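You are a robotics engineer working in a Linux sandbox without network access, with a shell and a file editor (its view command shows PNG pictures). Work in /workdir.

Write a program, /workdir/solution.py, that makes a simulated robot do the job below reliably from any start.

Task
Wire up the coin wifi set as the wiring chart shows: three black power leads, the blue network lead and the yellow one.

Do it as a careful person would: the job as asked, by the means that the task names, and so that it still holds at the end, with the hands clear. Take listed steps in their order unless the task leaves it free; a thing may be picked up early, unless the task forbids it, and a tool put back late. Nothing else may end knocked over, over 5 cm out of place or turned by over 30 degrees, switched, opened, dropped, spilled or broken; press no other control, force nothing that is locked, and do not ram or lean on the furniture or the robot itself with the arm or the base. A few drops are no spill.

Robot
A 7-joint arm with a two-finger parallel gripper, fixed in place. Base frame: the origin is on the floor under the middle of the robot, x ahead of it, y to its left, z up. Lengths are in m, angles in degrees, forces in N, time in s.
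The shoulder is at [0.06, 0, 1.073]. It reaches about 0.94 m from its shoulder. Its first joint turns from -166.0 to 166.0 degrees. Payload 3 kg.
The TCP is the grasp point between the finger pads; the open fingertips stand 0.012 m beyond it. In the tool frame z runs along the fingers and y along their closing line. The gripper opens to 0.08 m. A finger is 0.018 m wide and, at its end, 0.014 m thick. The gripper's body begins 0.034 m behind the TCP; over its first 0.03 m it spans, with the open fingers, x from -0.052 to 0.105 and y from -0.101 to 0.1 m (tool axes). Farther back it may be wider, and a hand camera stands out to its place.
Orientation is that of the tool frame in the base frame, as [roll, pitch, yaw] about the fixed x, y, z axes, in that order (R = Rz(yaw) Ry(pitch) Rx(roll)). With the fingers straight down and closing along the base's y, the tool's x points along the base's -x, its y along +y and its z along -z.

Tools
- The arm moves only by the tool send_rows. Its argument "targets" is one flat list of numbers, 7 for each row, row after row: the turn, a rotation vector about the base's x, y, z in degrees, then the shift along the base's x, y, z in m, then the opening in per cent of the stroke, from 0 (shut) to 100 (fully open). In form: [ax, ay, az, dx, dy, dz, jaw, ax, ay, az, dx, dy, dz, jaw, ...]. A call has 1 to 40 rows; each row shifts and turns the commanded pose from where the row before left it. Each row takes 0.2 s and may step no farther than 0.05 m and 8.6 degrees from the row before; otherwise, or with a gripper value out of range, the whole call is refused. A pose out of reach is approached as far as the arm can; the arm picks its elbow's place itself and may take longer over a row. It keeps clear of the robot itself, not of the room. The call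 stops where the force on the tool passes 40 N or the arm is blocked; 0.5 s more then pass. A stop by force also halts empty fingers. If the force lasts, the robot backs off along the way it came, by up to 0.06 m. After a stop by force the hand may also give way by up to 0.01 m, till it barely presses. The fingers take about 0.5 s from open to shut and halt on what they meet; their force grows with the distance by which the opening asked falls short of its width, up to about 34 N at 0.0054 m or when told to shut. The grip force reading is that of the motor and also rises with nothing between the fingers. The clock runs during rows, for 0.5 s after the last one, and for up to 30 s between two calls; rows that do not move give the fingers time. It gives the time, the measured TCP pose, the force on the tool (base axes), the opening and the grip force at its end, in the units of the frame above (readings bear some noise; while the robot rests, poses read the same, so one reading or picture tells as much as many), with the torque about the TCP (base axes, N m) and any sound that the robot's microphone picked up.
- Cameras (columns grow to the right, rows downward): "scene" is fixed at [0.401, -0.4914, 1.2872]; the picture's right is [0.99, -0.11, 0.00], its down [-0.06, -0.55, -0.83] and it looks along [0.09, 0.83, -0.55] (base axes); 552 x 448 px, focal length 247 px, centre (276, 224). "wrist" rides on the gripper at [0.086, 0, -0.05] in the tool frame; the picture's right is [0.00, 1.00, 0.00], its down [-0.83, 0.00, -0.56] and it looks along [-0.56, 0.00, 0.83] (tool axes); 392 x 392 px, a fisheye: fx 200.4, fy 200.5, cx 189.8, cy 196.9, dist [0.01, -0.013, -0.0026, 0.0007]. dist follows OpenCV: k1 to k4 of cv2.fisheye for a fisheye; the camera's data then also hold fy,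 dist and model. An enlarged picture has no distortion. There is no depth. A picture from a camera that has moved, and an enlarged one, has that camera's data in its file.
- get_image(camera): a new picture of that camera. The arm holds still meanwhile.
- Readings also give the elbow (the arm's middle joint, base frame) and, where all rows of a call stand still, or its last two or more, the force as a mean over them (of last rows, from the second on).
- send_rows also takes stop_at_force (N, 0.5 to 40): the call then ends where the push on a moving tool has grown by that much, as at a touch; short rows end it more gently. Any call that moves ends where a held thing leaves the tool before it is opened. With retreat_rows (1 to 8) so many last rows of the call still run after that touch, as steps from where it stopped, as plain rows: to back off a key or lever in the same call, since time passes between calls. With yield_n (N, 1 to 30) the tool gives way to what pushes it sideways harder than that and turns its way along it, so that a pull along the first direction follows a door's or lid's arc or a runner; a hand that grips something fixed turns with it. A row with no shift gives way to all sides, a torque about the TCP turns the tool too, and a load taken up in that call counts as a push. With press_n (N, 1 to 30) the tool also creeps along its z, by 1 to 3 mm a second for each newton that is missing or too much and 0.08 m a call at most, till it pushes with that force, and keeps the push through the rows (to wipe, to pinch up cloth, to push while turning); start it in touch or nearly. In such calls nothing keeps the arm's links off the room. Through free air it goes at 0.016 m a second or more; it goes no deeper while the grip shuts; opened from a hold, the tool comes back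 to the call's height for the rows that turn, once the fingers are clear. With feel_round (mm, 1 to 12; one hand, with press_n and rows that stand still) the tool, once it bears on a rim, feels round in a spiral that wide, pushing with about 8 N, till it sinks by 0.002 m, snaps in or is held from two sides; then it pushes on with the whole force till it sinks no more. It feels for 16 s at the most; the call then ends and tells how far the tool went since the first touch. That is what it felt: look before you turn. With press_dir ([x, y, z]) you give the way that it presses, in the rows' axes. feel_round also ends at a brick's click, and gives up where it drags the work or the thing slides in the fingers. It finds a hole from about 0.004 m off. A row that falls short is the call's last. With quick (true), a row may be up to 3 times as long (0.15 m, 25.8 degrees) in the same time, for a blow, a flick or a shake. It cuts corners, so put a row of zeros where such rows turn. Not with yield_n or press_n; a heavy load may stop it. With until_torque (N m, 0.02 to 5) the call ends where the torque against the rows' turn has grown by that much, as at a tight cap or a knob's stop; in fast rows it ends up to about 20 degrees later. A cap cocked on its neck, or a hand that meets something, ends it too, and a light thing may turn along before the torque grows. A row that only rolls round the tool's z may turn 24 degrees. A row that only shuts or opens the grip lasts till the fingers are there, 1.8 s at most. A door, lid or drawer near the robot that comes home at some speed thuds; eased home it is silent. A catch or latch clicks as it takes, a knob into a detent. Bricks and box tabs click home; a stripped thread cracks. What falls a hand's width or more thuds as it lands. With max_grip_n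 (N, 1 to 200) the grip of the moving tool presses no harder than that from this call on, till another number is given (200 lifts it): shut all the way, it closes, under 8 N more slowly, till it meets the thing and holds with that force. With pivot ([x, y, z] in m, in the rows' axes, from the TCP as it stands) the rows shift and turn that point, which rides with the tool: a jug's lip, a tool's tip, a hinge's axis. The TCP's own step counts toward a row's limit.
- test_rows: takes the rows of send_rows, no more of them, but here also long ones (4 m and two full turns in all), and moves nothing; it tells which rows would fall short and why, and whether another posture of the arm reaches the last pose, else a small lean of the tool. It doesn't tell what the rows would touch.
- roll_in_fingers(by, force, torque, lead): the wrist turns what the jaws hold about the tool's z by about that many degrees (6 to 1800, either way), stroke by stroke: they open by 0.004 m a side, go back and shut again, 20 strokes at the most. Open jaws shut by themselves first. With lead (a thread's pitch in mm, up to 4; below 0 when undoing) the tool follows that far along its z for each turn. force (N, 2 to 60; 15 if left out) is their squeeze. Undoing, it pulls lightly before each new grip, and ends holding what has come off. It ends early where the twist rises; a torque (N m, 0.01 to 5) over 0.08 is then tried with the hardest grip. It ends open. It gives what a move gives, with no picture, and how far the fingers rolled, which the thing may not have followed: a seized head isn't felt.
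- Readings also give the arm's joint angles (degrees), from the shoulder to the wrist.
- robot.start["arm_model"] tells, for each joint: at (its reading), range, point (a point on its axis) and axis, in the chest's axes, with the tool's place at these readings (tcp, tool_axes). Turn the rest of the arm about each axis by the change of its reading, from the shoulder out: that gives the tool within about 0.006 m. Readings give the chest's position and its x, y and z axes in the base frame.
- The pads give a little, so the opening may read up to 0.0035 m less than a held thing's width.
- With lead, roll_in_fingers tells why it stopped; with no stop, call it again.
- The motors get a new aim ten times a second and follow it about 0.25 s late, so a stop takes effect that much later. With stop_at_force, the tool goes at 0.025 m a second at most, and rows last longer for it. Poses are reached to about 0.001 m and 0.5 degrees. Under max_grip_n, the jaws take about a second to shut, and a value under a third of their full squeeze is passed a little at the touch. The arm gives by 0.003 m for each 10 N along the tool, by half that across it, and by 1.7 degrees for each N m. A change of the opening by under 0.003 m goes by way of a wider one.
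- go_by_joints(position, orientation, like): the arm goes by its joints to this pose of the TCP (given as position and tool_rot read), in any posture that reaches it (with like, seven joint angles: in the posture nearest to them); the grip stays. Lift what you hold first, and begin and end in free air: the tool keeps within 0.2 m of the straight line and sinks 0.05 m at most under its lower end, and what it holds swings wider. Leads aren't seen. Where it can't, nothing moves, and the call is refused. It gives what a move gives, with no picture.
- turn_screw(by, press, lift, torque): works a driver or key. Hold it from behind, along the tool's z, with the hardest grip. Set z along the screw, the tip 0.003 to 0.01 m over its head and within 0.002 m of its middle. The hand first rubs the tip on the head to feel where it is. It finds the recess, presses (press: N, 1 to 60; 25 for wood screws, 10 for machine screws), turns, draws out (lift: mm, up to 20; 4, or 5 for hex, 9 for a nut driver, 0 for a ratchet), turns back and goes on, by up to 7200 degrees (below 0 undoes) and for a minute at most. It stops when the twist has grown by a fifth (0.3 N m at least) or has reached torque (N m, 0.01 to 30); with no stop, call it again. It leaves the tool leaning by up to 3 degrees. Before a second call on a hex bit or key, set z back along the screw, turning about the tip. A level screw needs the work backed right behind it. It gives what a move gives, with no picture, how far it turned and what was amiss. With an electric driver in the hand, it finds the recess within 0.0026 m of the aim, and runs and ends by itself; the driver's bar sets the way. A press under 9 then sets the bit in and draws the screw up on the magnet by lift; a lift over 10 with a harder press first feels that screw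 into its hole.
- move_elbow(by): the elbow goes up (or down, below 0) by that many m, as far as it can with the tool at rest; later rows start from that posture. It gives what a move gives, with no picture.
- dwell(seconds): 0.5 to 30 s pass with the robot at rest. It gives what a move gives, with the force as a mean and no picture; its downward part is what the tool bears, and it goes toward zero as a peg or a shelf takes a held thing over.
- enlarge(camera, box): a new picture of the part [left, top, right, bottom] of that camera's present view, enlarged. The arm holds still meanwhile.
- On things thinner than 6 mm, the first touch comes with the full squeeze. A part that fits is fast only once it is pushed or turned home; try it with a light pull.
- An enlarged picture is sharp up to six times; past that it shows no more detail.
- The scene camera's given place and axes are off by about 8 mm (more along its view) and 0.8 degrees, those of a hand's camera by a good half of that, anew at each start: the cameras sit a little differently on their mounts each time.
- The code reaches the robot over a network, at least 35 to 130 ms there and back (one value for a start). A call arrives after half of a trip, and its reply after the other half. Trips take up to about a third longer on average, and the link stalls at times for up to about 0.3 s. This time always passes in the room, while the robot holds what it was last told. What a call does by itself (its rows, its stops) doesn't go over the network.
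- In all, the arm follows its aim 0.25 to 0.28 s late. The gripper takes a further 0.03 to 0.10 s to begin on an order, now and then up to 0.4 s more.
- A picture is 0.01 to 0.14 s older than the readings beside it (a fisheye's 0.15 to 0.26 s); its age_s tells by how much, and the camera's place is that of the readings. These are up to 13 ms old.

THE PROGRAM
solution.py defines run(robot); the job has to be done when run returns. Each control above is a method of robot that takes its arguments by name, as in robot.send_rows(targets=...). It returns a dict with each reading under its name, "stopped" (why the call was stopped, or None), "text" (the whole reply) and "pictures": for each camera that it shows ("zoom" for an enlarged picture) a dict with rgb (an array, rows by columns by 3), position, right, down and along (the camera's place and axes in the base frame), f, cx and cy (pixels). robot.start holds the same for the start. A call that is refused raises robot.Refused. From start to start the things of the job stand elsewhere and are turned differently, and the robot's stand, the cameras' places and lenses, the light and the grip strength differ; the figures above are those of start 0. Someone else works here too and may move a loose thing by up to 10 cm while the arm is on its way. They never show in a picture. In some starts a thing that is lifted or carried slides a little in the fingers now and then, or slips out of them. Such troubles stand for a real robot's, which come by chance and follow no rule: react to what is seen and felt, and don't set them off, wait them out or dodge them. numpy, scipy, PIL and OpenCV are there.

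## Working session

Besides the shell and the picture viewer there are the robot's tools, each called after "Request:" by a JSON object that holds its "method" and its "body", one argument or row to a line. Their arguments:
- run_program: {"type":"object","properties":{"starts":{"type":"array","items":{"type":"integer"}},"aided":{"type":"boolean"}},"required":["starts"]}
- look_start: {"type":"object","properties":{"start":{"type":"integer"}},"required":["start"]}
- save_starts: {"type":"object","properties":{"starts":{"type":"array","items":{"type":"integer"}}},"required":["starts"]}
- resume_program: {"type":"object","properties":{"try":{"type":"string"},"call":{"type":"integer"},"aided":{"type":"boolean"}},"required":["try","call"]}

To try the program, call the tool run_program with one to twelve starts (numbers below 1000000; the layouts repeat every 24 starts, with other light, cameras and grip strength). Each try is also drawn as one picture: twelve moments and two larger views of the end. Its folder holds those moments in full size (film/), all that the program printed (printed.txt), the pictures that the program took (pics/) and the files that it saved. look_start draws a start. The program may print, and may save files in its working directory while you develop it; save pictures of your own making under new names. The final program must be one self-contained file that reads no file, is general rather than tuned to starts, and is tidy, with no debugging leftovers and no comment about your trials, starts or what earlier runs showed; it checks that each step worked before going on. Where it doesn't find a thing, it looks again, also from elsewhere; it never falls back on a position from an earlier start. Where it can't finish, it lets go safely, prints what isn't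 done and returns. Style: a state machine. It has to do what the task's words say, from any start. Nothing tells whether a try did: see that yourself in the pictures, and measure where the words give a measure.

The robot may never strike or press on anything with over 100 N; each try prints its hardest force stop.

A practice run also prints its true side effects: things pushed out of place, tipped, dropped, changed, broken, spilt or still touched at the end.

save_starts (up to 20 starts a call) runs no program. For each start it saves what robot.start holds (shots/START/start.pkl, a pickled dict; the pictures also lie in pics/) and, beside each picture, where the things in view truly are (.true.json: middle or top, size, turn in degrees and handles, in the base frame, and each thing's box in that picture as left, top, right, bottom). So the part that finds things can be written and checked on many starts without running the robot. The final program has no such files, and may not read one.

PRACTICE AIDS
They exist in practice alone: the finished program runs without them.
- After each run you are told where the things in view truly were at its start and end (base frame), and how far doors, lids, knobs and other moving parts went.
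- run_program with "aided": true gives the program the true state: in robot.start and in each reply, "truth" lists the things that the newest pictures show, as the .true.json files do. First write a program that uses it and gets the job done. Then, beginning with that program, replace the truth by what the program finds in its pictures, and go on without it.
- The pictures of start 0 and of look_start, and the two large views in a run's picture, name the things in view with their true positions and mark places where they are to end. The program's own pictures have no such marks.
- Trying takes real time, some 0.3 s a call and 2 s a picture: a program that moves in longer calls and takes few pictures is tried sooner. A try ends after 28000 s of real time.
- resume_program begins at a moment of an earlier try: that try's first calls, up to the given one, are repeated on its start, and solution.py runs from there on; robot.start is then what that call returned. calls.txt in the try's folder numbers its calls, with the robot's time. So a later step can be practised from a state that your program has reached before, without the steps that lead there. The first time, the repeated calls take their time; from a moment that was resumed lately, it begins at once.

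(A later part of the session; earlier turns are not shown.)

View /workdir/v/b.png

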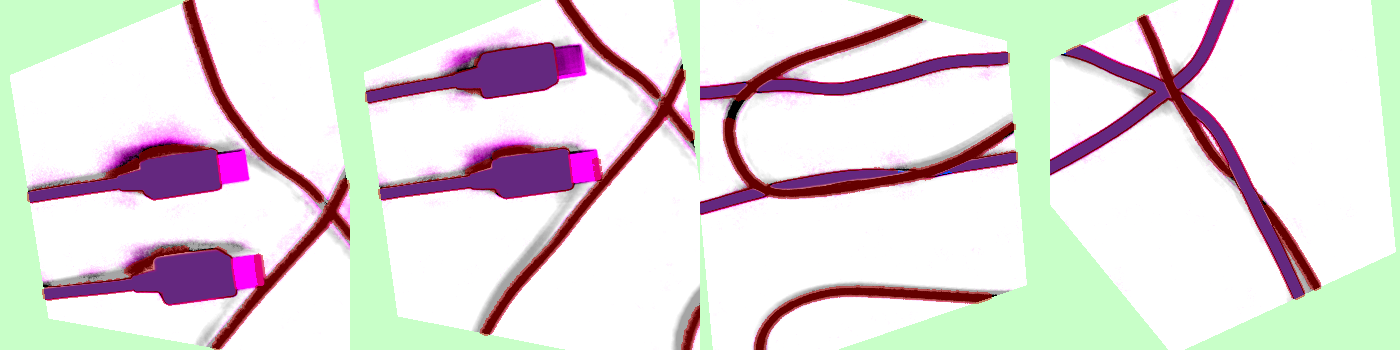

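```bash
cd /workdir && wc -l src/*.py && cat dev/build.sh && cat src/a_base.py src/b_coarse.py
```

```text
  120 src/a_base.py
   61 src/b_coarse.py
  113 src/c_arm.py
  111 src/d_sockets.py
  191 src/e_sheet.py
  149 src/f_cables.py
  231 src/g_plan.py
  518 src/h_job.py
 1494 total
#!/bin/bash
cd /workdir; cat src/*.py "$@" > solution.py; python3 -m py_compile solution.py
"""Wire up the coin wifi set: three power leads and two network leads, ten plugs in all."""
import itertools

import cv2
import numpy as np
from scipy import ndimage
from scipy.optimize import least_squares, minimize
from scipy.spatial import cKDTree
from scipy.spatial.transform import Rotation as Rot

UP = np.array([0.0, 0.0, 1.0])
TABLE_Z = 0.74


# ---------------------------------------------------------------- geometry

def unit(v):
    v = np.asarray(v, float)
    return v / (np.linalg.norm(v, axis=-1, keepdims=True) + 1e-12)


def wrap(deg):
    return (deg + 180.0) % 360.0 - 180.0


def ramp(x, zero, one):
    return np.clip((x - zero) / (one - zero), 0, 1)


def heading(deg):
    return np.array([np.cos(np.radians(deg)), np.sin(np.radians(deg)), 0.0])


def bearing(v):
    return float(np.degrees(np.arctan2(v[1], v[0])))


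def turn(axis, deg):
    return Rot.from_rotvec(unit(axis) * deg, degrees=True).as_matrix()


def hand_axes(yaw, pitch=0.0, roll=0.0):
    """Fingers down, camera behind and looking along yaw; pitch leans the hand back, roll to the right."""
    return turn(UP, yaw) @ turn([1, 0, 0], roll) @ turn([0, 1, 0], -pitch) @ np.diag([-1.0, 1.0, -1.0])


class Frame:
    """An upright frame on the table: x into the devices' faces, y to the left, z up."""

    def __init__(self, origin, yaw):
        self.o, self.yaw, self.R = np.array(origin, float), float(yaw), turn(UP, yaw)

    def world(self, p):
        return np.asarray(p, float) @ self.R.T + self.o

    def local(self, p):
        return (np.asarray(p, float) - self.o) @ self.R


class View:
    """A picture with its camera model."""

    def __init__(self, pic, mount=None):
        self.pic, self.rgb = pic, np.ascontiguousarray(pic["rgb"], dtype=np.uint8)
        self.f, self.cx, self.cy = pic["f"], pic["cx"], pic["cy"]
        self.fy = pic.get("fy", self.f)
        self.k = pic["dist"] if pic.get("model") == "fisheye" else None
        u, _, vt = np.linalg.svd(np.array([pic["right"], pic["down"], pic["along"]], float).T)
        self.given = np.array(pic["position"], float), u @ vt
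        self.remount(np.zeros(6) if mount is None else mount)

    def remount(self, mount):
        """Correct the camera's place by a shift and a turn in its own axes."""
        p, R = self.given
        self.p, self.R = p + R @ mount[:3], R @ Rot.from_rotvec(mount[3:6]).as_matrix()
        return self

    def _bend(self, t):
        return 1 + self.k[0] * t ** 2 + self.k[1] * t ** 4 + self.k[2] * t ** 6 + self.k[3] * t ** 8

    def pixel(self, points):
        q = (np.asarray(points, float) - self.p) @ self.R
        if self.k is None:
            s = 1 / np.maximum(q[..., 2], 1e-4)
        else:
            r = np.hypot(q[..., 0], q[..., 1]) + 1e-12
            t = np.minimum(np.arctan2(r, q[..., 2]), 1.7)
            s = t * self._bend(t) / r
        return np.stack([self.f * s * q[..., 0] + self.cx, self.fy * s * q[..., 1] + self.cy], -1)

    def ray(self, uv):
        uv = np.asarray(uv, float)
        x, y = (uv[..., 0] - self.cx) / self.f, (uv[..., 1] - self.cy) / self.fy
        z = np.ones_like(x)
        if self.k is not None:
            t = r = np.hypot(x, y) + 1e-12
            for _ in range(6):
                t = r / self._bend(t)
            x, y, z = np.sin(t) * x / r, np.sin(t) * y / r, np.cos(t)
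        return unit(np.stack([x, y, z], -1) @ self.R.T)

    def on_plane(self, uv, point, normal=UP):
        r = self.ray(uv)
        return self.p + r * (((np.asarray(point) - self.p) @ normal) / (r @ normal))[..., None]

    def sample(self, points, image=None):
        """Picture values at a 2-D grid of points."""
        uv = (self.pixel(points) - 0.5).clip(-50, 3000).astype(np.float32)
        return cv2.remap(self.rgb if image is None else image, uv[..., 0], uv[..., 1], cv2.INTER_LINEAR)

    def hull(self, points, mask, value=1):
        """Paint the outline of a convex body into mask."""
        uv = (self.pixel(points).clip(-2000, 2000) * 8 - 4).astype(np.int32)
        cv2.fillConvexPoly(mask, cv2.convexHull(uv), value, shift=3)
        return mask


def box_edges(x0, x1, y0, y1, z0, z1, n=4):
    c = np.array([[x, y, z] for x in (x0, x1) for y in (y0, y1) for z in (z0, z1)])
    return np.vstack([np.linspace(c[i], c[j], n) for i in range(8) for j in range(i) if i ^ j in (1, 2, 4)])


# ---------------------------------------------------------------- finding the row of devices

def blue_mask(rgb):
    a = rgb.astype(float)
    return (a[..., 2] > 1.5 * a[..., 0] + 8) & (a[..., 2] > 1.18 * a[..., 1])


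def clear_pixels(view):
    """Pixels that show the room, not the lens's rim or the open hand."""
    v, u = np.mgrid[:view.rgb.shape[0], :view.rgb.shape[1]]
    if view.k is None:
        return np.ones(u.shape, bool)
    side = abs(u - view.cx)
    return (np.hypot(u - view.cx, v - view.cy) < 205) & (v < 335) & ~((v > 245) & (side > 62) & (v > 130 + side))


def find_row(views):
    """Rough frame of the row from the outlines of the blue coin timer and the black hub, with its misfit."""
    timer = [box_edges(0, 0.16, -0.092, 0.092, 0, 0.055), box_edges(0.06, 0.16, -0.092, 0.092, 0.055, 0.26)]
    hub, apron = box_edges(0, 0.08, 0.16, 0.29, 0, 0.055), box_edges(-0.2, -0.01, -0.15, 0.3, 0, 0)
    seen = []
    for view in views:
        m = cv2.morphologyEx(blue_mask(view.rgb).astype(np.uint8), cv2.MORPH_CLOSE, np.ones((5, 5)))
        n, label, stats, middle = cv2.connectedComponentsWithStats(cv2.morphologyEx(m, cv2.MORPH_OPEN, np.ones((5, 5))))
        if n < 2 or stats[1:, 4].max() < 300:
            continue
        k = 1 + stats[1:, 4].argmax()
        a, clear = view.rgb.astype(float), clear_pixels(view)
        grey = a.mean(2)
        level = np.percentile(grey[clear], 85)
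        wood = (a[..., 1] > 1.12 * a[..., 2]) & (grey > 0.6 * level)
        blue = ndimage.binary_fill_holes(label == k)
        seen.append((view, clear, blue & clear, (grey < 0.45 * level) & ~blue, wood, middle[k]))
    if not seen:
        return None, 9.0

    def misfit(q):
        frame, total = Frame([q[0], q[1], TABLE_Z], q[2]), 0.0
        for view, clear, blue, dark, wood, _ in seen:
            def outline(*bodies):
                m = np.zeros(clear.shape, np.uint8)
                for body in bodies:
                    view.hull(frame.world(body), m)
                return m.view(bool) & clear
            t = outline(*timer)
            total += 1 - np.count_nonzero(t & blue) / max(1, np.count_nonzero(t | blue))
            for body, expected in ((hub, dark), (apron, wood)):
                m = outline(body) & ~t
                total += 0.4 * (np.count_nonzero(m & ~expected) + 50) / (np.count_nonzero(m) + 100)
        return total / len(seen)

    c = seen[0][0].on_plane(seen[0][5], [0, 0, TABLE_Z + 0.11])
    steps = (-0.08, -0.04, 0.0, 0.04, 0.08)
    guesses = [np.r_[(c - 0.09 * heading(a))[:2] + [dx, dy], a]
               for a in bearing(c) + np.arange(-75, 76, 15) for dx in steps for dy in steps]
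    spread = np.vstack([np.zeros(3), np.diag([0.02, 0.02, 10.0])])
    best = min((minimize(misfit, g, method="Nelder-Mead", options=dict(initial_simplex=g + spread, maxfev=120))
                for g in sorted(guesses, key=misfit)[:4]), key=lambda r: r.fun)
    return Frame([best.x[0], best.x[1], TABLE_Z], best.x[2]), best.fun
```

```bash
cd /workdir && cat src/c_arm.py src/d_sockets.py
```

```text
# ---------------------------------------------------------------- the arm

CAMERA = np.array([0.086, 0.0, -0.05])      # in the tool frame
SHOULDER = np.array([0.06, 0.0, 1.073])
STROKE = 0.08


class Arm:
    """Moves the hand to poses given as a place and (yaw, pitch, roll) in its frame, and takes pictures."""

    def __init__(self, robot):
        self.robot, self.mount, self.opening, self.heard = robot, np.zeros(6), STROKE, ""
        self.frame, self.angles = Frame(np.zeros(3), 0), np.zeros(3)
        self.note(robot.start)

    def note(self, reply):
        self.reply, self.gap, self.stopped = reply, reply["finger_gap"], reply.get("stopped")
        self.heard += str(reply.get("heard", ""))
        self.work_in(self.frame)

    def work_in(self, frame):
        self.frame, self.p = frame, frame.local(self.reply["position"])
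        self.R = frame.R.T @ Rot.from_euler("xyz", self.reply["tool_rot"], degrees=True).as_matrix()
        self.force = np.array(self.reply.get("mean force", self.reply["contact_force"])) @ frame.R
        yaw, roll, pitch = Rot.from_matrix(self.R @ np.diag([-1.0, 1.0, -1.0])).as_euler("ZXY", degrees=True)
        self.angles = np.array([self.angles[0] + wrap(yaw - self.angles[0]), -pitch, roll])

    def wrist_middle(self, p):
        """The yaw in the middle of those that the hand can take at p."""
        return bearing(self.frame.world([p[0], p[1], 0]) - SHOULDER) + 33 - self.frame.yaw

    def wrist_yaw(self, p, yaw):
        """The turn count of yaw that lies within the wrist's range at p."""
        return self.wrist_middle(p) + wrap(yaw - self.wrist_middle(p))

    def strain(self, p, yaw):
        """From 0 to 1: how near yaw is to the end of the wrist's range at p."""
        return ramp(abs(wrap(yaw - self.wrist_middle(p))), 150, 180)

    def relax(self):
        """Bring the elbow back up, in free air, if a far turn of the hand has swung it aside."""
        if abs(self.reply["joint angles"][2]) > 20:
            way = bearing(self.frame.world(self.p) - SHOULDER)
            like = [way, 0, 0, 100, 0, 100, wrap(way - self.angles[0] - self.frame.yaw)]
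            try:
                self.note(self.robot.go_by_joints(position=self.reply["position"], orientation=self.reply["tool_rot"], like=like))
            except self.robot.Refused:
                pass

    def rows(self, stops, step=0.035, spin=7.5):
        """Rows that lead through the stops, each a place and its angles."""
        p, angles, out = self.p, self.angles, []
        for q, b in stops:
            q, b = np.array(q, float), angles if b is None else np.array(b, float)
            n = int(np.ceil(max(np.linalg.norm(q - p) / step, np.linalg.norm(b - angles) / spin, 1)))
            axes = [hand_axes(*a) for a in np.linspace(angles, b, n + 1)]
            out += [np.r_[Rot.from_matrix(R1 @ R0.T).as_rotvec(degrees=True), (q - p) / n]
                    for R0, R1 in zip(axes, axes[1:])]
            p, angles = q, b
        return out

    def send(self, rows, **options):
        """Run rows; False if they were stopped."""
        rows = (np.reshape(rows, (-1, 2, 3)) @ self.frame.R.T).reshape(-1, 6)
        rows = np.c_[rows, np.full(len(rows), 100 * self.opening / STROKE)]
        for k in range(0, len(rows), 20):
            self.note(self.robot.send_rows(targets=rows[k:k + 20].ravel().tolist(), **options))
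            if self.stopped:
                return False
        return True

    def move(self, p, angles=None, step=0.035, spin=7.5, **options):
        return self.send(self.rows([(p, angles)], step, spin), **options)

    def settle(self, p, angles, tolerance=0.0005):
        """Take out what is left of the error after a move."""
        for _ in range(4):
            if np.linalg.norm(p - self.p) < tolerance and abs(angles - self.angles).max() < 0.6:
                break
            if not self.move(p, angles, step=0.004):
                return False
        return True

    def press(self, way, force, rows, **options):
        """Creep along way until the hand pushes with that force."""
        return self.send(np.zeros((rows, 6)), press_n=force, press_dir=(self.frame.R @ way).tolist(), **options)

    def grip(self, opening, force=200):
        self.opening = opening
        self.send(np.zeros((2, 6)), max_grip_n=force)

    def rest(self, seconds=0.5):
        self.note(self.robot.dwell(seconds=seconds))

    def look(self):
        self.rest()
        return View(self.robot.get_image(camera="wrist")["pictures"]["wrist"], self.mount)

    def zoom(self, wide, points):
        """An enlarged picture of the smallest square of the wide view that holds the points."""
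        def window(rays):
            q = unit(rays).reshape(-1, 3) @ wide.R
            q = q[:, :2] / np.maximum(q[:, 2:], 0.2)
            return np.r_[(q.min(0) + q.max(0)) / 2, np.ptp(q, axis=0).max()]

        points, corners = self.frame.world(points), np.array([[-1, -1], [1, -1], [-1, 1], [1, 1]])
        wanted, middle = window(points - wide.p), wide.pixel(points).reshape(-1, 2).mean(0)
        q = least_squares(lambda q: window(wide.ray(q[:2] + q[2] * corners)) - wanted, np.r_[middle, 15]).x
        size = np.array(wide.rgb.shape[1::-1])
        box = np.round(q[:2].clip(10, size - 10) + max(q[2], 10) * corners[[0, 3]]).clip(0, size)
        return View(self.robot.enlarge(camera="wrist", box=box.astype(int).ravel().tolist())["pictures"]["zoom"], self.mount)


# ---------------------------------------------------------------- sockets

# The set, left to right: each socket's kind and its place along the row.
SOCKETS = {
    "modem 9 V": ("power", 0.450), "modem LAN": ("net", 0.390),
    "hub 5 V": ("power", 0.275), "hub 24 V": ("power", 0.225), "hub 9 V": ("power", 0.175),
    "timer 5 V": ("power", 0.060), "timer NET IN": ("net", 0.0), "timer NET OUT": ("net", -0.060),
    "aerial LAN": ("net", -0.177), "aerial 24 V": ("power", -0.233),
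}
SOCKET_Z = 0.025
HOLE = {"power": (0.0033, 0.0033), "net": (0.0066, 0.0046)}      # half width and half height


def hole_outline(kind):
    """Points on a hole's edge with their outward normals, side by side in four equal groups."""
    a, b = HOLE[kind]
    if kind == "power":
        t = np.radians(np.arange(32) * 11.25 - 39.375)
        normals = np.c_[np.cos(t), np.sin(t)]
        return normals * a, normals
    normals = np.repeat([[1.0, 0], [0, 1], [-1, 0], [0, -1]], 8, axis=0)
    along = np.tile(np.linspace(-0.75, 0.75, 8), 4)[:, None] * normals[:, ::-1]
    return (normals + along) * [a, b], normals


def face_picture(view, row, centre, half, res):
    """Log brightness of the face plane round centre (row frame): columns run along y, rows along z."""
    ny, nz = int(half[0] / res), int(half[1] / res)
    y, z = np.meshgrid(np.arange(-ny, ny + 1) * res, np.arange(-nz, nz + 1) * res)
    light = view.rgb[..., :2].astype(np.float32) @ np.float32([0.7, 0.3])
    return view.sample(row.world(centre + np.stack([0 * y, y, z], -1)), light), np.array([ny, nz])


def hole_response(face, kind, res):
    """How well a dark hole with a lighter rim fits at each pixel, judged by its weakest side."""
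    g = cv2.GaussianBlur(np.log(face + 12), (0, 0), 0.0003 / res)
    gy, gz = (cv2.Sobel(g, cv2.CV_32F, *d, scale=0.000125 / res) for d in ((1, 0), (0, 1)))
    points, normals = hole_outline(kind)
    sides, r = [], int(0.008 / res)
    for side in np.arange(32).reshape(4, 8):
        slope = normals[side].mean(0)
        kernel = np.zeros((2 * r + 1, 2 * r + 1), np.float32)
        np.add.at(kernel, tuple(np.round(points[side] / res + r).astype(int).T[::-1]), 1 / 8)
        edge = cv2.filter2D(float(slope[0]) * gy + float(slope[1]) * gz, -1, kernel)
        sides.append(cv2.dilate(edge, np.ones((3, 3))))
    return 0.75 * np.min(sides, axis=0) + 0.25 * np.mean(sides, axis=0)


def centre_hole(view, row, centre, kind):
    """The hole's middle on the face plane from its edge, to a fraction of a pixel; None if no edge fits."""
    res = 0.0001
    face, mid = face_picture(view, row, centre, (0.010, 0.008), res)
    face = cv2.GaussianBlur(face, (0, 0), 1.5)
    points, normals = hole_outline(kind)
    t = np.arange(-14, 15) * res
    at = (points[:, None] + normals[:, None] * t[:, None]) / res + mid
    slope = np.gradient(ndimage.map_coordinates(face, [at[..., 1], at[..., 0]], order=1), axis=1)
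    weight = np.maximum(slope - 0.6 * slope.max(1, keepdims=True), 0) + 1e-9
    edge = (weight * t).sum(1) / weight.sum(1)
    A = np.c_[normals, normals ** 2]
    fit = least_squares(lambda q: (A @ q - edge) / 0.00015, np.zeros(4), loss="cauchy", x_scale=0.001)
    if np.mean(abs(fit.fun) < 2) < 0.75:
        return None
    return centre + np.r_[0, fit.x[:2]]


def find_sockets(view, row, expected, reach):
    """Pixels of the sockets of one device, each within reach of its expected place (row frame)."""
    res, maps = 0.0004, {}
    for name, centre in expected.items():
        face, mid = face_picture(view, row, centre, (reach + 0.012, reach + 0.010), res)
        maps[name] = hole_response(face, SOCKETS[name][0], res)
    total = sum(np.sqrt(cv2.dilate(m, np.ones((11, 11))).clip(0, 0.6)) for m in maps.values())
    y, z = np.meshgrid(np.arange(total.shape[1]) - mid[0], np.arange(total.shape[0]) - mid[1])
    total[np.maximum(abs(y), abs(z)) > reach / res] = 0
    best = np.unravel_index(cv2.GaussianBlur(total, (0, 0), 2).argmax(), total.shape)
    found = {}
    for name, m in maps.items():
        m = np.where(np.hypot(y - y[best], z - z[best]) < 0.005 / res, cv2.GaussianBlur(m, (0, 0), 1), 0)
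        k = np.unravel_index(m.argmax(), m.shape)
        centre = expected[name] + np.array([0, y[k], z[k]]) * res
        for _ in range(2):
            if centre is not None:
                centre = centre_hole(view, row, centre, SOCKETS[name][0])
        if m[k] > 0.06 and centre is not None:
            found[name] = view.pixel(row.world(centre))
    return found


def socket_place(name):
    return np.array([0.0, SOCKETS[name][1], SOCKET_Z])


def adjust(sightings, row):
    """Row frame and camera mount that best explain the sockets' pixels; also the misses in mm."""
    def misses(q):
        frame, out = Frame(row.o + q[6:9], row.yaw + np.degrees(q[9])), []
        for view, name, uv in sightings:
            p = frame.world(socket_place(name))
            out.append((view.remount(q).pixel(p) - uv) / view.f * np.linalg.norm(p - view.p) * 1000)
        return frame, np.ravel(out)

    def residuals(q):
        frame, miss = misses(q)
        return np.r_[miss / 0.2, q[:3] / 0.005, q[3:6] / 0.01, (frame.o[2] - TABLE_Z) / 0.005]

    q = least_squares(residuals, np.zeros(10), loss="soft_l1", x_scale=0.001).x
    frame, miss = misses(q)
    return frame, q[:6], np.linalg.norm(miss.reshape(-1, 2), axis=1)
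```

```bash
cd /workdir && cat src/e_sheet.py src/f_cables.py
```

```text
# ---------------------------------------------------------------- the table seen from above

TABLE_EDGE = -0.30      # the table's front edge in the row frame
CABLE_Z, PLUG_Z = 0.002, 0.006


def over_wood(rgb, table, res):
    """A picture of the table divided by the bare wood's own colour and shading."""
    a = rgb.astype(np.float32) + 3
    small = cv2.resize(np.dstack([a, table.astype(np.float32)]), None, fx=0.25, fy=0.25, interpolation=cv2.INTER_AREA)
    light, tint, wood = np.log(small[..., 1]), np.log(small[..., 1:3] / small[..., :1]), small[..., 3] > 0.99
    if wood.any():
        wood &= light > np.percentile(light[wood], 70) - 0.5
        wood &= abs(tint - np.median(tint[wood], axis=0)).max(2) < 0.10
    small *= (cv2.erode(wood.astype(np.float32), np.ones((3, 3))) + 1e-4 * wood)[..., None]
    small = cv2.GaussianBlur(small, (0, 0), 0.002 / res) + 0.02 * cv2.GaussianBlur(small, (0, 0), 0.008 / res)
    small += 1e-4 * small.mean((0, 1)) + 1e-12
    return a / cv2.resize(small[..., :3] / small[..., 3:], a.shape[1::-1])


class Sheet:
    """Enlarged pictures from one place, laid on the table in the row frame and sorted by colour."""

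    def __init__(self, views, row, lo, hi, res):
        self.lo, self.res, self.eye = np.array(lo, float), res, row.local(views[0].p)
        self.shape = tuple(int(n) for n in np.ceil((np.array(hi) - lo) / res))
        x = self.lo[0] + np.arange(self.shape[0])[:, None] * res
        table = ((x > TABLE_EDGE + 0.003) & (x < -0.001)).astype(np.float32)
        total, weight = np.zeros(self.shape + (3,), np.float32), np.zeros(self.shape, np.float32)
        for view in views:
            lens = np.array([[view.f, 0, view.cx - 0.5], [0, view.fy, view.cy - 0.5], [0, 0, 1]])
            H = lens @ view.R.T @ np.c_[row.R[:, 1] * res, row.R[:, 0] * res, row.world([*lo, CABLE_Z]) - view.p]
            fade = np.outer(*(ramp(np.minimum(np.arange(n), np.arange(n)[::-1]), 1, 25) for n in view.rgb.shape[:2]))
            rgb, inside = (cv2.warpPerspective(image, H, self.shape[::-1], flags=cv2.INTER_LINEAR | cv2.WARP_INVERSE_MAP)
                           for image in (view.rgb, fade.astype(np.float32)))
            inside *= table
            left, top, width, height = cv2.boundingRect((inside > 0).view(np.uint8))
            if min(width, height) > 24:
                part = np.s_[top:top + height, left:left + width]
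                total[part] += inside[part][..., None] * over_wood(rgb[part], inside[part] > 0, res)
                weight[part] += inside[part]
        self.seen = (weight > 0).astype(np.float32)
        r, g, b = cv2.split((total + 1e-9) / (weight[..., None] + 1e-9))
        cool, warm = ramp(b / r, 1.7, 2.3), (r + g) / 2 - b
        blue, yellow = ramp(b - r, 0.1, 0.5) * cool, ramp(warm, 0.15, 0.55)
        dark, grey = ramp(g, 0.8, 0.45), ramp(b / r, 1.02, 1.22)
        plain = 1 - np.maximum(cool, ramp(warm, 0.1, 0.3))
        black = np.maximum(dark * (0.35 + 0.65 * grey), ramp(b / r, 1.15, 1.3) * ramp(r, 0.9, 0.6)) * plain
        self.ink = {"black": black, "blue": blue, "yellow": yellow}
        self.signed = {name: (ink - 0.5) * self.seen for name, ink in self.ink.items()}
        self.metal = np.maximum(grey * ramp(b, 0.45, 0.7), ramp(np.minimum(r, b), 1.1, 1.3)) * (1 - yellow)
        sheen = cv2.dilate(blue, self.disc(0.02)) * ramp(cv2.erode(g, self.disc(0.0015)), 0.35, 0.45)    # blue mirrored in the wood
        self.thing = np.maximum(np.maximum(black, self.metal) * (1 - sheen), np.maximum(blue, yellow))

    def disc(self, size):
        return cv2.getStructuringElement(cv2.MORPH_ELLIPSE, (int(size / self.res) | 1,) * 2)

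    def place(self, index):
        return self.lo + np.asarray(index) * self.res

    def flat(self, points):
        """Where points in the room show on the sheet (x, y)."""
        points = np.asarray(points, float)
        return self.eye[:2] + (points - self.eye)[..., :2] * (self.eye[2] - CABLE_Z) / (self.eye[2] - points[..., 2:])

    def lift(self, xy, z):
        """The point at height z that shows at xy."""
        return np.r_[self.eye[:2] + (xy - self.eye[:2]) * (self.eye[2] - z) / (self.eye[2] - CABLE_Z), z]

    def at(self, layer, xy):
        """Values of a layer at a 2-D grid of places."""
        k = ((xy - self.lo) / self.res).astype(np.float32)
        return cv2.remap(layer, k[..., 1], k[..., 0], cv2.INTER_LINEAR)


# ---------------------------------------------------------------- plugs

def barrel(x0, r0, x1, r1):
    t = np.arange(12) * np.pi / 6
    return np.vstack([np.c_[np.full(12, x), r * np.cos(t), r * np.sin(t)] for x, r in ((x0, r0), (x1, r1))])


def block(x0, x1, y, z):
    return box_edges(x0, x1, -y, y, -z, z, n=2)


# Each kind's tip, body and boot about the plug's middle, with x towards the tip.
SHAPES = {
    "power": (barrel(0.0135, 0.0027, 0.022, 0.0025), barrel(-0.0135, 0.006, 0.0135, 0.006),
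              barrel(-0.023, 0.003, -0.0135, 0.0044)),
    "net": (block(0.013, 0.025, 0.0058, 0.004), block(-0.013, 0.013, 0.0073, 0.0056),
            barrel(-0.023, 0.003, -0.013, 0.0044)),
}
KIND = {"black": "power", "blue": "net", "yellow": "net"}
HALF_WIDTH = {"power": 0.006, "net": 0.0075}


class Plug:
    """A plug's middle and the way that its tip points, in the row frame."""

    def __init__(self, colour, p, yaw, score=0.0):
        self.colour, self.kind, self.p, self.yaw, self.score = colour, KIND[colour], np.array(p, float), wrap(yaw), score

    def parts(self):
        return [self.p + shape @ turn(UP, self.yaw).T for shape in SHAPES[self.kind]]

    def axis(self, back=0.013, ahead=0.013):
        return self.p + np.linspace(-back, ahead, 9)[:, None] * heading(self.yaw)

    def rear(self):
        return self.p - 0.023 * heading(self.yaw)

    def offset(self, other):
        """How far the ends of two plugs lie from each other."""
        return np.linalg.norm(self.axis() - other.axis(), axis=1).max()


def stencil(sheet, plug):
    """Masks of a plug's tip, its coloured part and the rim round it as the sheet shows them, along its own axes."""
    half = np.round(np.array([0.036, 0.019]) / sheet.res).astype(int)
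    masks = []
    for part in plug.parts():
        k = (sheet.flat(part) - sheet.flat(plug.p)) @ turn(UP, plug.yaw)[:2, :2] / sheet.res + half
        fine = np.zeros(3 * (2 * half + 1), np.uint8)
        cv2.fillConvexPoly(fine, cv2.convexHull(np.round(3 * k[:, ::-1] + 1).astype(np.int32)), 1)
        masks.append(cv2.resize(fine.astype(np.float32), None, fx=1 / 3, fy=1 / 3, interpolation=cv2.INTER_AREA))
    tip, body, boot = masks
    solid = np.maximum(body, boot)
    away = cv2.distanceTransform((np.maximum(solid, tip) < 0.5).astype(np.uint8), cv2.DIST_L2, 3) * sheet.res
    u, v = (np.indices(tip.shape) - half[:, None, None]) * sheet.res
    rim = (away < 0.0035) * (1 - np.maximum(solid, tip)) * (u > u[boot > 0.5].min() + 0.001)
    return tip * (1 - solid), solid, rim.astype(np.float32), u, v


def fit_plug(sheet, plug, reach=0.008, swing=18):
    """The plug moved to where its outline fits the sheet best, with a score from 0 to about 1."""
    for shift, angles in ((reach, np.arange(-swing, swing + 1, 6)), (0.003, np.arange(-4, 5, 1.0))):
        tip, solid, rim, u, v = stencil(sheet, plug)
        middle, n = sheet.flat(plug.p), int(shift / sheet.res)
        grid = (np.dstack(np.indices(np.add(tip.shape, 2 * n))) - np.array(tip.shape) // 2 - n) * sheet.res
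        fits = []
        for angle in angles:
            xy = middle + grid @ turn(UP, plug.yaw + angle)[:2, :2].T
            fit = cv2.matchTemplate(sheet.at(sheet.signed[plug.colour], xy), solid - 0.9 * rim, cv2.TM_CCORR) / solid.sum()
            if plug.kind == "power":
                fit += 0.2 * cv2.matchTemplate(sheet.at(sheet.metal, xy), tip / tip.sum(), cv2.TM_CCORR)
            fits.append(fit)
        fits = np.array(fits)
        weight = np.maximum(fits - fits.max() + 0.01, 0)
        a, i, j = ndimage.center_of_mass(weight)
        yaw = plug.yaw + np.interp(a, np.arange(len(angles)), angles)
        middle = middle + turn(UP, yaw)[:2, :2] @ (np.array([i, j]) - n) * sheet.res
        plug = Plug(plug.colour, sheet.lift(middle, plug.p[2]), yaw)
    xy = middle + np.dstack([u, v]) @ turn(UP, plug.yaw)[:2, :2].T
    colour, metal, seen = (sheet.at(layer, xy) for layer in (sheet.ink[plug.colour], sheet.metal, sheet.seen))

    def share(layer, mask):
        return float((layer * mask).sum() / ((mask * (0.2 + 0.8 * seen)).sum() + 1e-6))

    flanks = [share(colour, solid * (side * v > 0.003) * (end * u > 0)) for side in (-1, 1) for end in (-1, 1)]
    plug.score = (0.6 * share(colour, solid) + 0.4 * np.sort(flanks)[:2].mean() - 0.4 * share(colour, rim)
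                  - 0.3 * share(colour, rim * (u > 0.014)) + 0.5 * min(share(metal, tip), 0.4)
                  - 0.6 * (1 - share(colour, solid * (u < -0.017))) - 0.1)
    return plug


def find_plugs(sheet, colour, count, taken=()):
    """Up to count loose plugs of a colour, the clearest first; taken are plugs already known."""
    step = 0.002 / sheet.res
    ink = cv2.resize(sheet.ink[colour], None, fx=1 / step, fy=1 / step, interpolation=cv2.INTER_AREA)
    grid, width = (np.dstack(np.indices((17, 17))) - 8) * 0.002, HALF_WIDTH[KIND[colour]]
    best, way = np.zeros_like(ink), np.zeros_like(ink)
    for yaw in range(0, 180, 15):
        u, v = abs(grid @ turn(UP, yaw)[:2, :2]).transpose(2, 0, 1)
        core = ramp(u, 0.014, 0.012) * ramp(v, width + 0.0005, width - 0.0015)
        rim = ramp(u, 0.014, 0.012) * ramp(abs(v - width - 0.003), 0.003, 0.001)
        fit = cv2.filter2D(ink, -1, (core / core.sum() - 0.5 * rim / rim.sum()).astype(np.float32))
        way[fit > best], best = yaw, np.maximum(best, fit)
    peaks = np.argwhere((best == cv2.dilate(best, np.ones((5, 5)))) & (best > 0.4))
    fits = []
    for i, j in sorted(peaks, key=lambda k: -best[tuple(k)])[:2 * count + len(taken) + 4]:
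        p = sheet.lift(sheet.place((np.array([i, j]) + 0.5) * step), PLUG_Z)
        fits += [fit_plug(sheet, Plug(colour, p, way[i, j] + flip)) for flip in (0, 180)]
    found = []
    for plug in sorted(fits, key=lambda f: -f.score):
        others = [sheet.flat(other.axis(0.02, 0.016)) for other in (*taken, *found)]
        if plug.score > 0.35 and all(cKDTree(o).query(sheet.flat(plug.axis(0.008, 0.008)))[0].min() > 0.007 for o in others):
            found.append(plug)
    return found[:count]


# ---------------------------------------------------------------- following cables

CABLE_LENGTH = {"black": 0.555, "blue": 0.535, "yellow": 0.358}      # from boot to boot
PLUG_LENGTH = 0.048
STRIDE = 0.003


def cable_costs(sheet, colour, plugs):
    """What it costs to follow a cable across each spot: nothing on it, a little where it may be hidden."""
    own = cv2.GaussianBlur(sheet.ink[colour], (0, 0), 0.001 / sheet.res)
    cover = np.max([ink for name, ink in sheet.ink.items() if name != colour], axis=0)
    bodies = np.zeros(sheet.shape, np.float32)
    for plug in plugs:
        for part in plug.parts()[:2]:
            k = (sheet.flat(part) - sheet.lo) / sheet.res
            cv2.fillConvexPoly(bodies, cv2.convexHull(np.round(k[:, ::-1]).astype(np.int32)), 1)
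    cover = cv2.dilate(np.maximum(cover, bodies), np.ones((3, 3)))
    return np.minimum(3 * ramp(own * (1 - bodies), 0.8, 0.0) ** 2, 3 - 2.4 * cover)


def follow(sheet, costs, colour, plug, others):
    """Follow the cable from a plug along all its likely ways.

    Gives the best (cost, path) to each of the other plugs, the (cost, path) of ways that leave the picture,
    and the path as far as the cable shows clearly.
    """
    turns = np.radians([-28, -16, -8, -3, 0, 3, 8, 16, 28])
    bend = 1.5 * abs(turns) + 7 * turns ** 2
    mouths = np.array([sheet.flat(other.rear()) for other in others]).reshape(-1, 2)
    inward = np.radians([other.yaw for other in others])
    xy = sheet.flat(plug.rear()) + np.array([[0, 0], [1, 0], [-1, 0], [0, 1], [0, -1]]) * 0.0015
    way, cost = np.full(5, np.radians(plug.yaw + 180)), np.zeros(5)
    trail, joins, exits, clearest = [], {}, {}, (np.inf,)

    def path(step, k):
        points = []
        for places, parents in trail[step::-1]:
            points.append(places[k])
            k = parents[k]
        return np.array(points[::-1])

    for step in range(int(1.2 * CABLE_LENGTH[colour] / STRIDE)):
        parent = np.repeat(np.arange(len(way)), len(turns))
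        way, cost = (way[:, None] + turns).ravel(), (cost[:, None] + bend).ravel()
        xy = xy[parent] + STRIDE * np.c_[np.cos(way), np.sin(way)]
        k = tuple(np.clip(np.round((xy - sheet.lo) / sheet.res).astype(int), 0, np.array(sheet.shape) - 1).T)
        cost = cost + costs[k]
        order = np.argsort(cost)
        order = order[cost[order] < cost.min() + 14]
        cells = np.floor(np.c_[xy / 0.0012, way % (2 * np.pi) / 0.14])[order] @ [1e7, 1e3, 1]
        keep = order[np.sort(np.unique(cells, return_index=True)[1])][:900]
        gone = (sheet.seen[k] == 0)[keep] | (xy[keep] < sheet.lo).any(1) | (xy[keep] > sheet.place(sheet.shape)).any(1)
        xy, way, cost = xy[keep], way[keep], cost[keep]
        trail.append((xy, parent[keep]))
        if step * STRIDE < CABLE_LENGTH[colour]:
            clearest = min(clearest, (cost[0] - 0.4 * step, step, 0))
        for i in np.flatnonzero(gone)[:20]:
            spot = tuple(np.round(xy[i] / 0.01))
            if cost[i] < exits.get(spot, (np.inf,))[0]:
                exits[spot] = cost[i], step, i
        miss = np.linalg.norm(xy[:, None] - mouths, axis=2)
        total = cost[:, None] + (miss / 0.003) ** 2 + 14 * (1 - np.cos(way[:, None] - inward))
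        total += min((((step + 1) * STRIDE - CABLE_LENGTH[colour]) / 0.014) ** 2, 12)
        for j, i in enumerate(total.argmin(0)):
            if miss[i, j] < 0.006 and total[i, j] < joins.get(j, (np.inf,))[0]:
                joins[j] = total[i, j], step, i
        cost = np.where(gone, np.inf, cost)
        if cost.min() > 90:
            break
    return ({j: (c, path(step, i)) for j, (c, step, i) in joins.items()},
            [(c, path(step, i)) for c, step, i in sorted(exits.values())[:6]], path(*clearest[1:]))


def course(sheet, plug, mate, plugs):
    """Points along a lead from a plug's tip on. Where that plug wasn't found, the lead is followed from its mate."""
    start = plug or mate
    joins, _, path = follow(sheet, cable_costs(sheet, start.colour, plugs), start.colour, start, [mate] if plug and mate else [])
    if joins and joins[0][0] < 45:
        path = joins[0][1]
    elif plug and len(path) > 7:
        ways = unit(path[3:] - path[:-3])
        path = path[:3 + np.r_[(ways[3:] * ways[:-3]).sum(1) < 0.78, True].argmax()]
    if plug:
        way, unseen = heading(plug.yaw)[:2], 0.0
    else:
        path = path[::-1]
        way, unseen = unit(path[0] - path[:6][-1]), CABLE_LENGTH[mate.colour] - len(path) * STRIDE
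    return np.vstack([path[0] + np.arange(PLUG_LENGTH + unseen, 0, -STRIDE)[:, None] * way, path])


def link_costs(sheet, ends, plugs):
    """For each two black plugs, how unlikely it looks that one cable joins them."""
    costs, links = cable_costs(sheet, "black", plugs), np.full((6, 6), 32.0)
    traced = [follow(sheet, costs, "black", end, ends) for end in ends]
    for i, j in itertools.combinations(range(len(ends)), 2):
        ways = [50.0] + [traced[a][0][b][0] for a, b in ((i, j), (j, i)) if b in traced[a][0]]
        for (cost_a, a), (cost_b, b) in itertools.product(traced[i][1], traced[j][1]):
            apart = np.linalg.norm(a[-1] - b[-1])
            if apart > 0.003 and (len(a) + len(b)) * STRIDE + apart < CABLE_LENGTH["black"] + 0.02:
                ways.append(cost_a + cost_b + 14 + 20 * apart)
        links[i, j] = links[j, i] = min(ways)
    return links


class Pairing:
    """Which of the six black plugs share a lead, judged from the cables and from how the plugs have moved."""

    ORDERS = np.array(list(itertools.permutations(range(6))))
    WAYS = np.array([m for m in ORDERS if (m[m] == range(6)).all() and (m != range(6)).all()])

    def __init__(self):
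        self.ends, self.handled, self.cost = None, [], np.zeros(len(self.WAYS))

    def moved(self, plug, now):
        """The hand has taken this plug and left it as now (None: nobody knows where)."""
        for i, end in enumerate(self.ends or ()):
            if plug and end is plug:
                self.ends[i] = now
                self.handled.append(i)

    def update(self, sheet, plugs):
        """Match the plugs with those of the last look; where that leaves a doubt, follow the cables."""
        found = [plug for plug in plugs if plug.colour == "black"]
        ends = (found + [None] * 6)[:6]

        def apart(old, new):
            return np.array([[a.offset(b) if a and b else np.nan for b in new] for a in old])

        if self.ends is None:
            beside = np.nan_to_num(np.clip((apart(ends, ends) - 0.05) / 0.015, 0, 5), nan=3)
            cost = beside[range(6), self.WAYS].sum(1) / 2
        else:
            shift, cost = apart(self.ends, ends), np.full(len(self.WAYS), np.inf)
            dragged, disturbed = (np.nan_to_num((shift > 0.004) * np.minimum(base + shift / scale, top), nan=4)
                                  for base, scale, top in ((1, 0.08, 5), (3, 0.025, 9)))
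            same = (self.WAYS[:, self.ORDERS][:, None] == self.ORDERS[:, self.WAYS].swapaxes(0, 1)).all(3)
            for k, way in enumerate(self.WAYS):
                move = np.where(np.isin(way, self.handled)[:, None], dragged, disturbed)
                total = self.cost[k] + move[range(6), self.ORDERS].sum(1)
                cost = np.minimum(cost, np.where(same[:, k], total, np.inf).min(1))
        if np.sort(cost)[1] < cost.min() + 12:
            seen = link_costs(sheet, found, plugs)[range(6), self.WAYS].sum(1) / 2
            cost = cost + np.maximum(seen - seen.min() - 3, 0)
        self.ends, self.handled, self.cost = ends, [], np.minimum(cost - cost.min(), 25)

    def pairs(self):
        return [(self.ends[i], self.ends[j]) for i, j in enumerate(self.WAYS[self.cost.argmin()]) if i < j]
```

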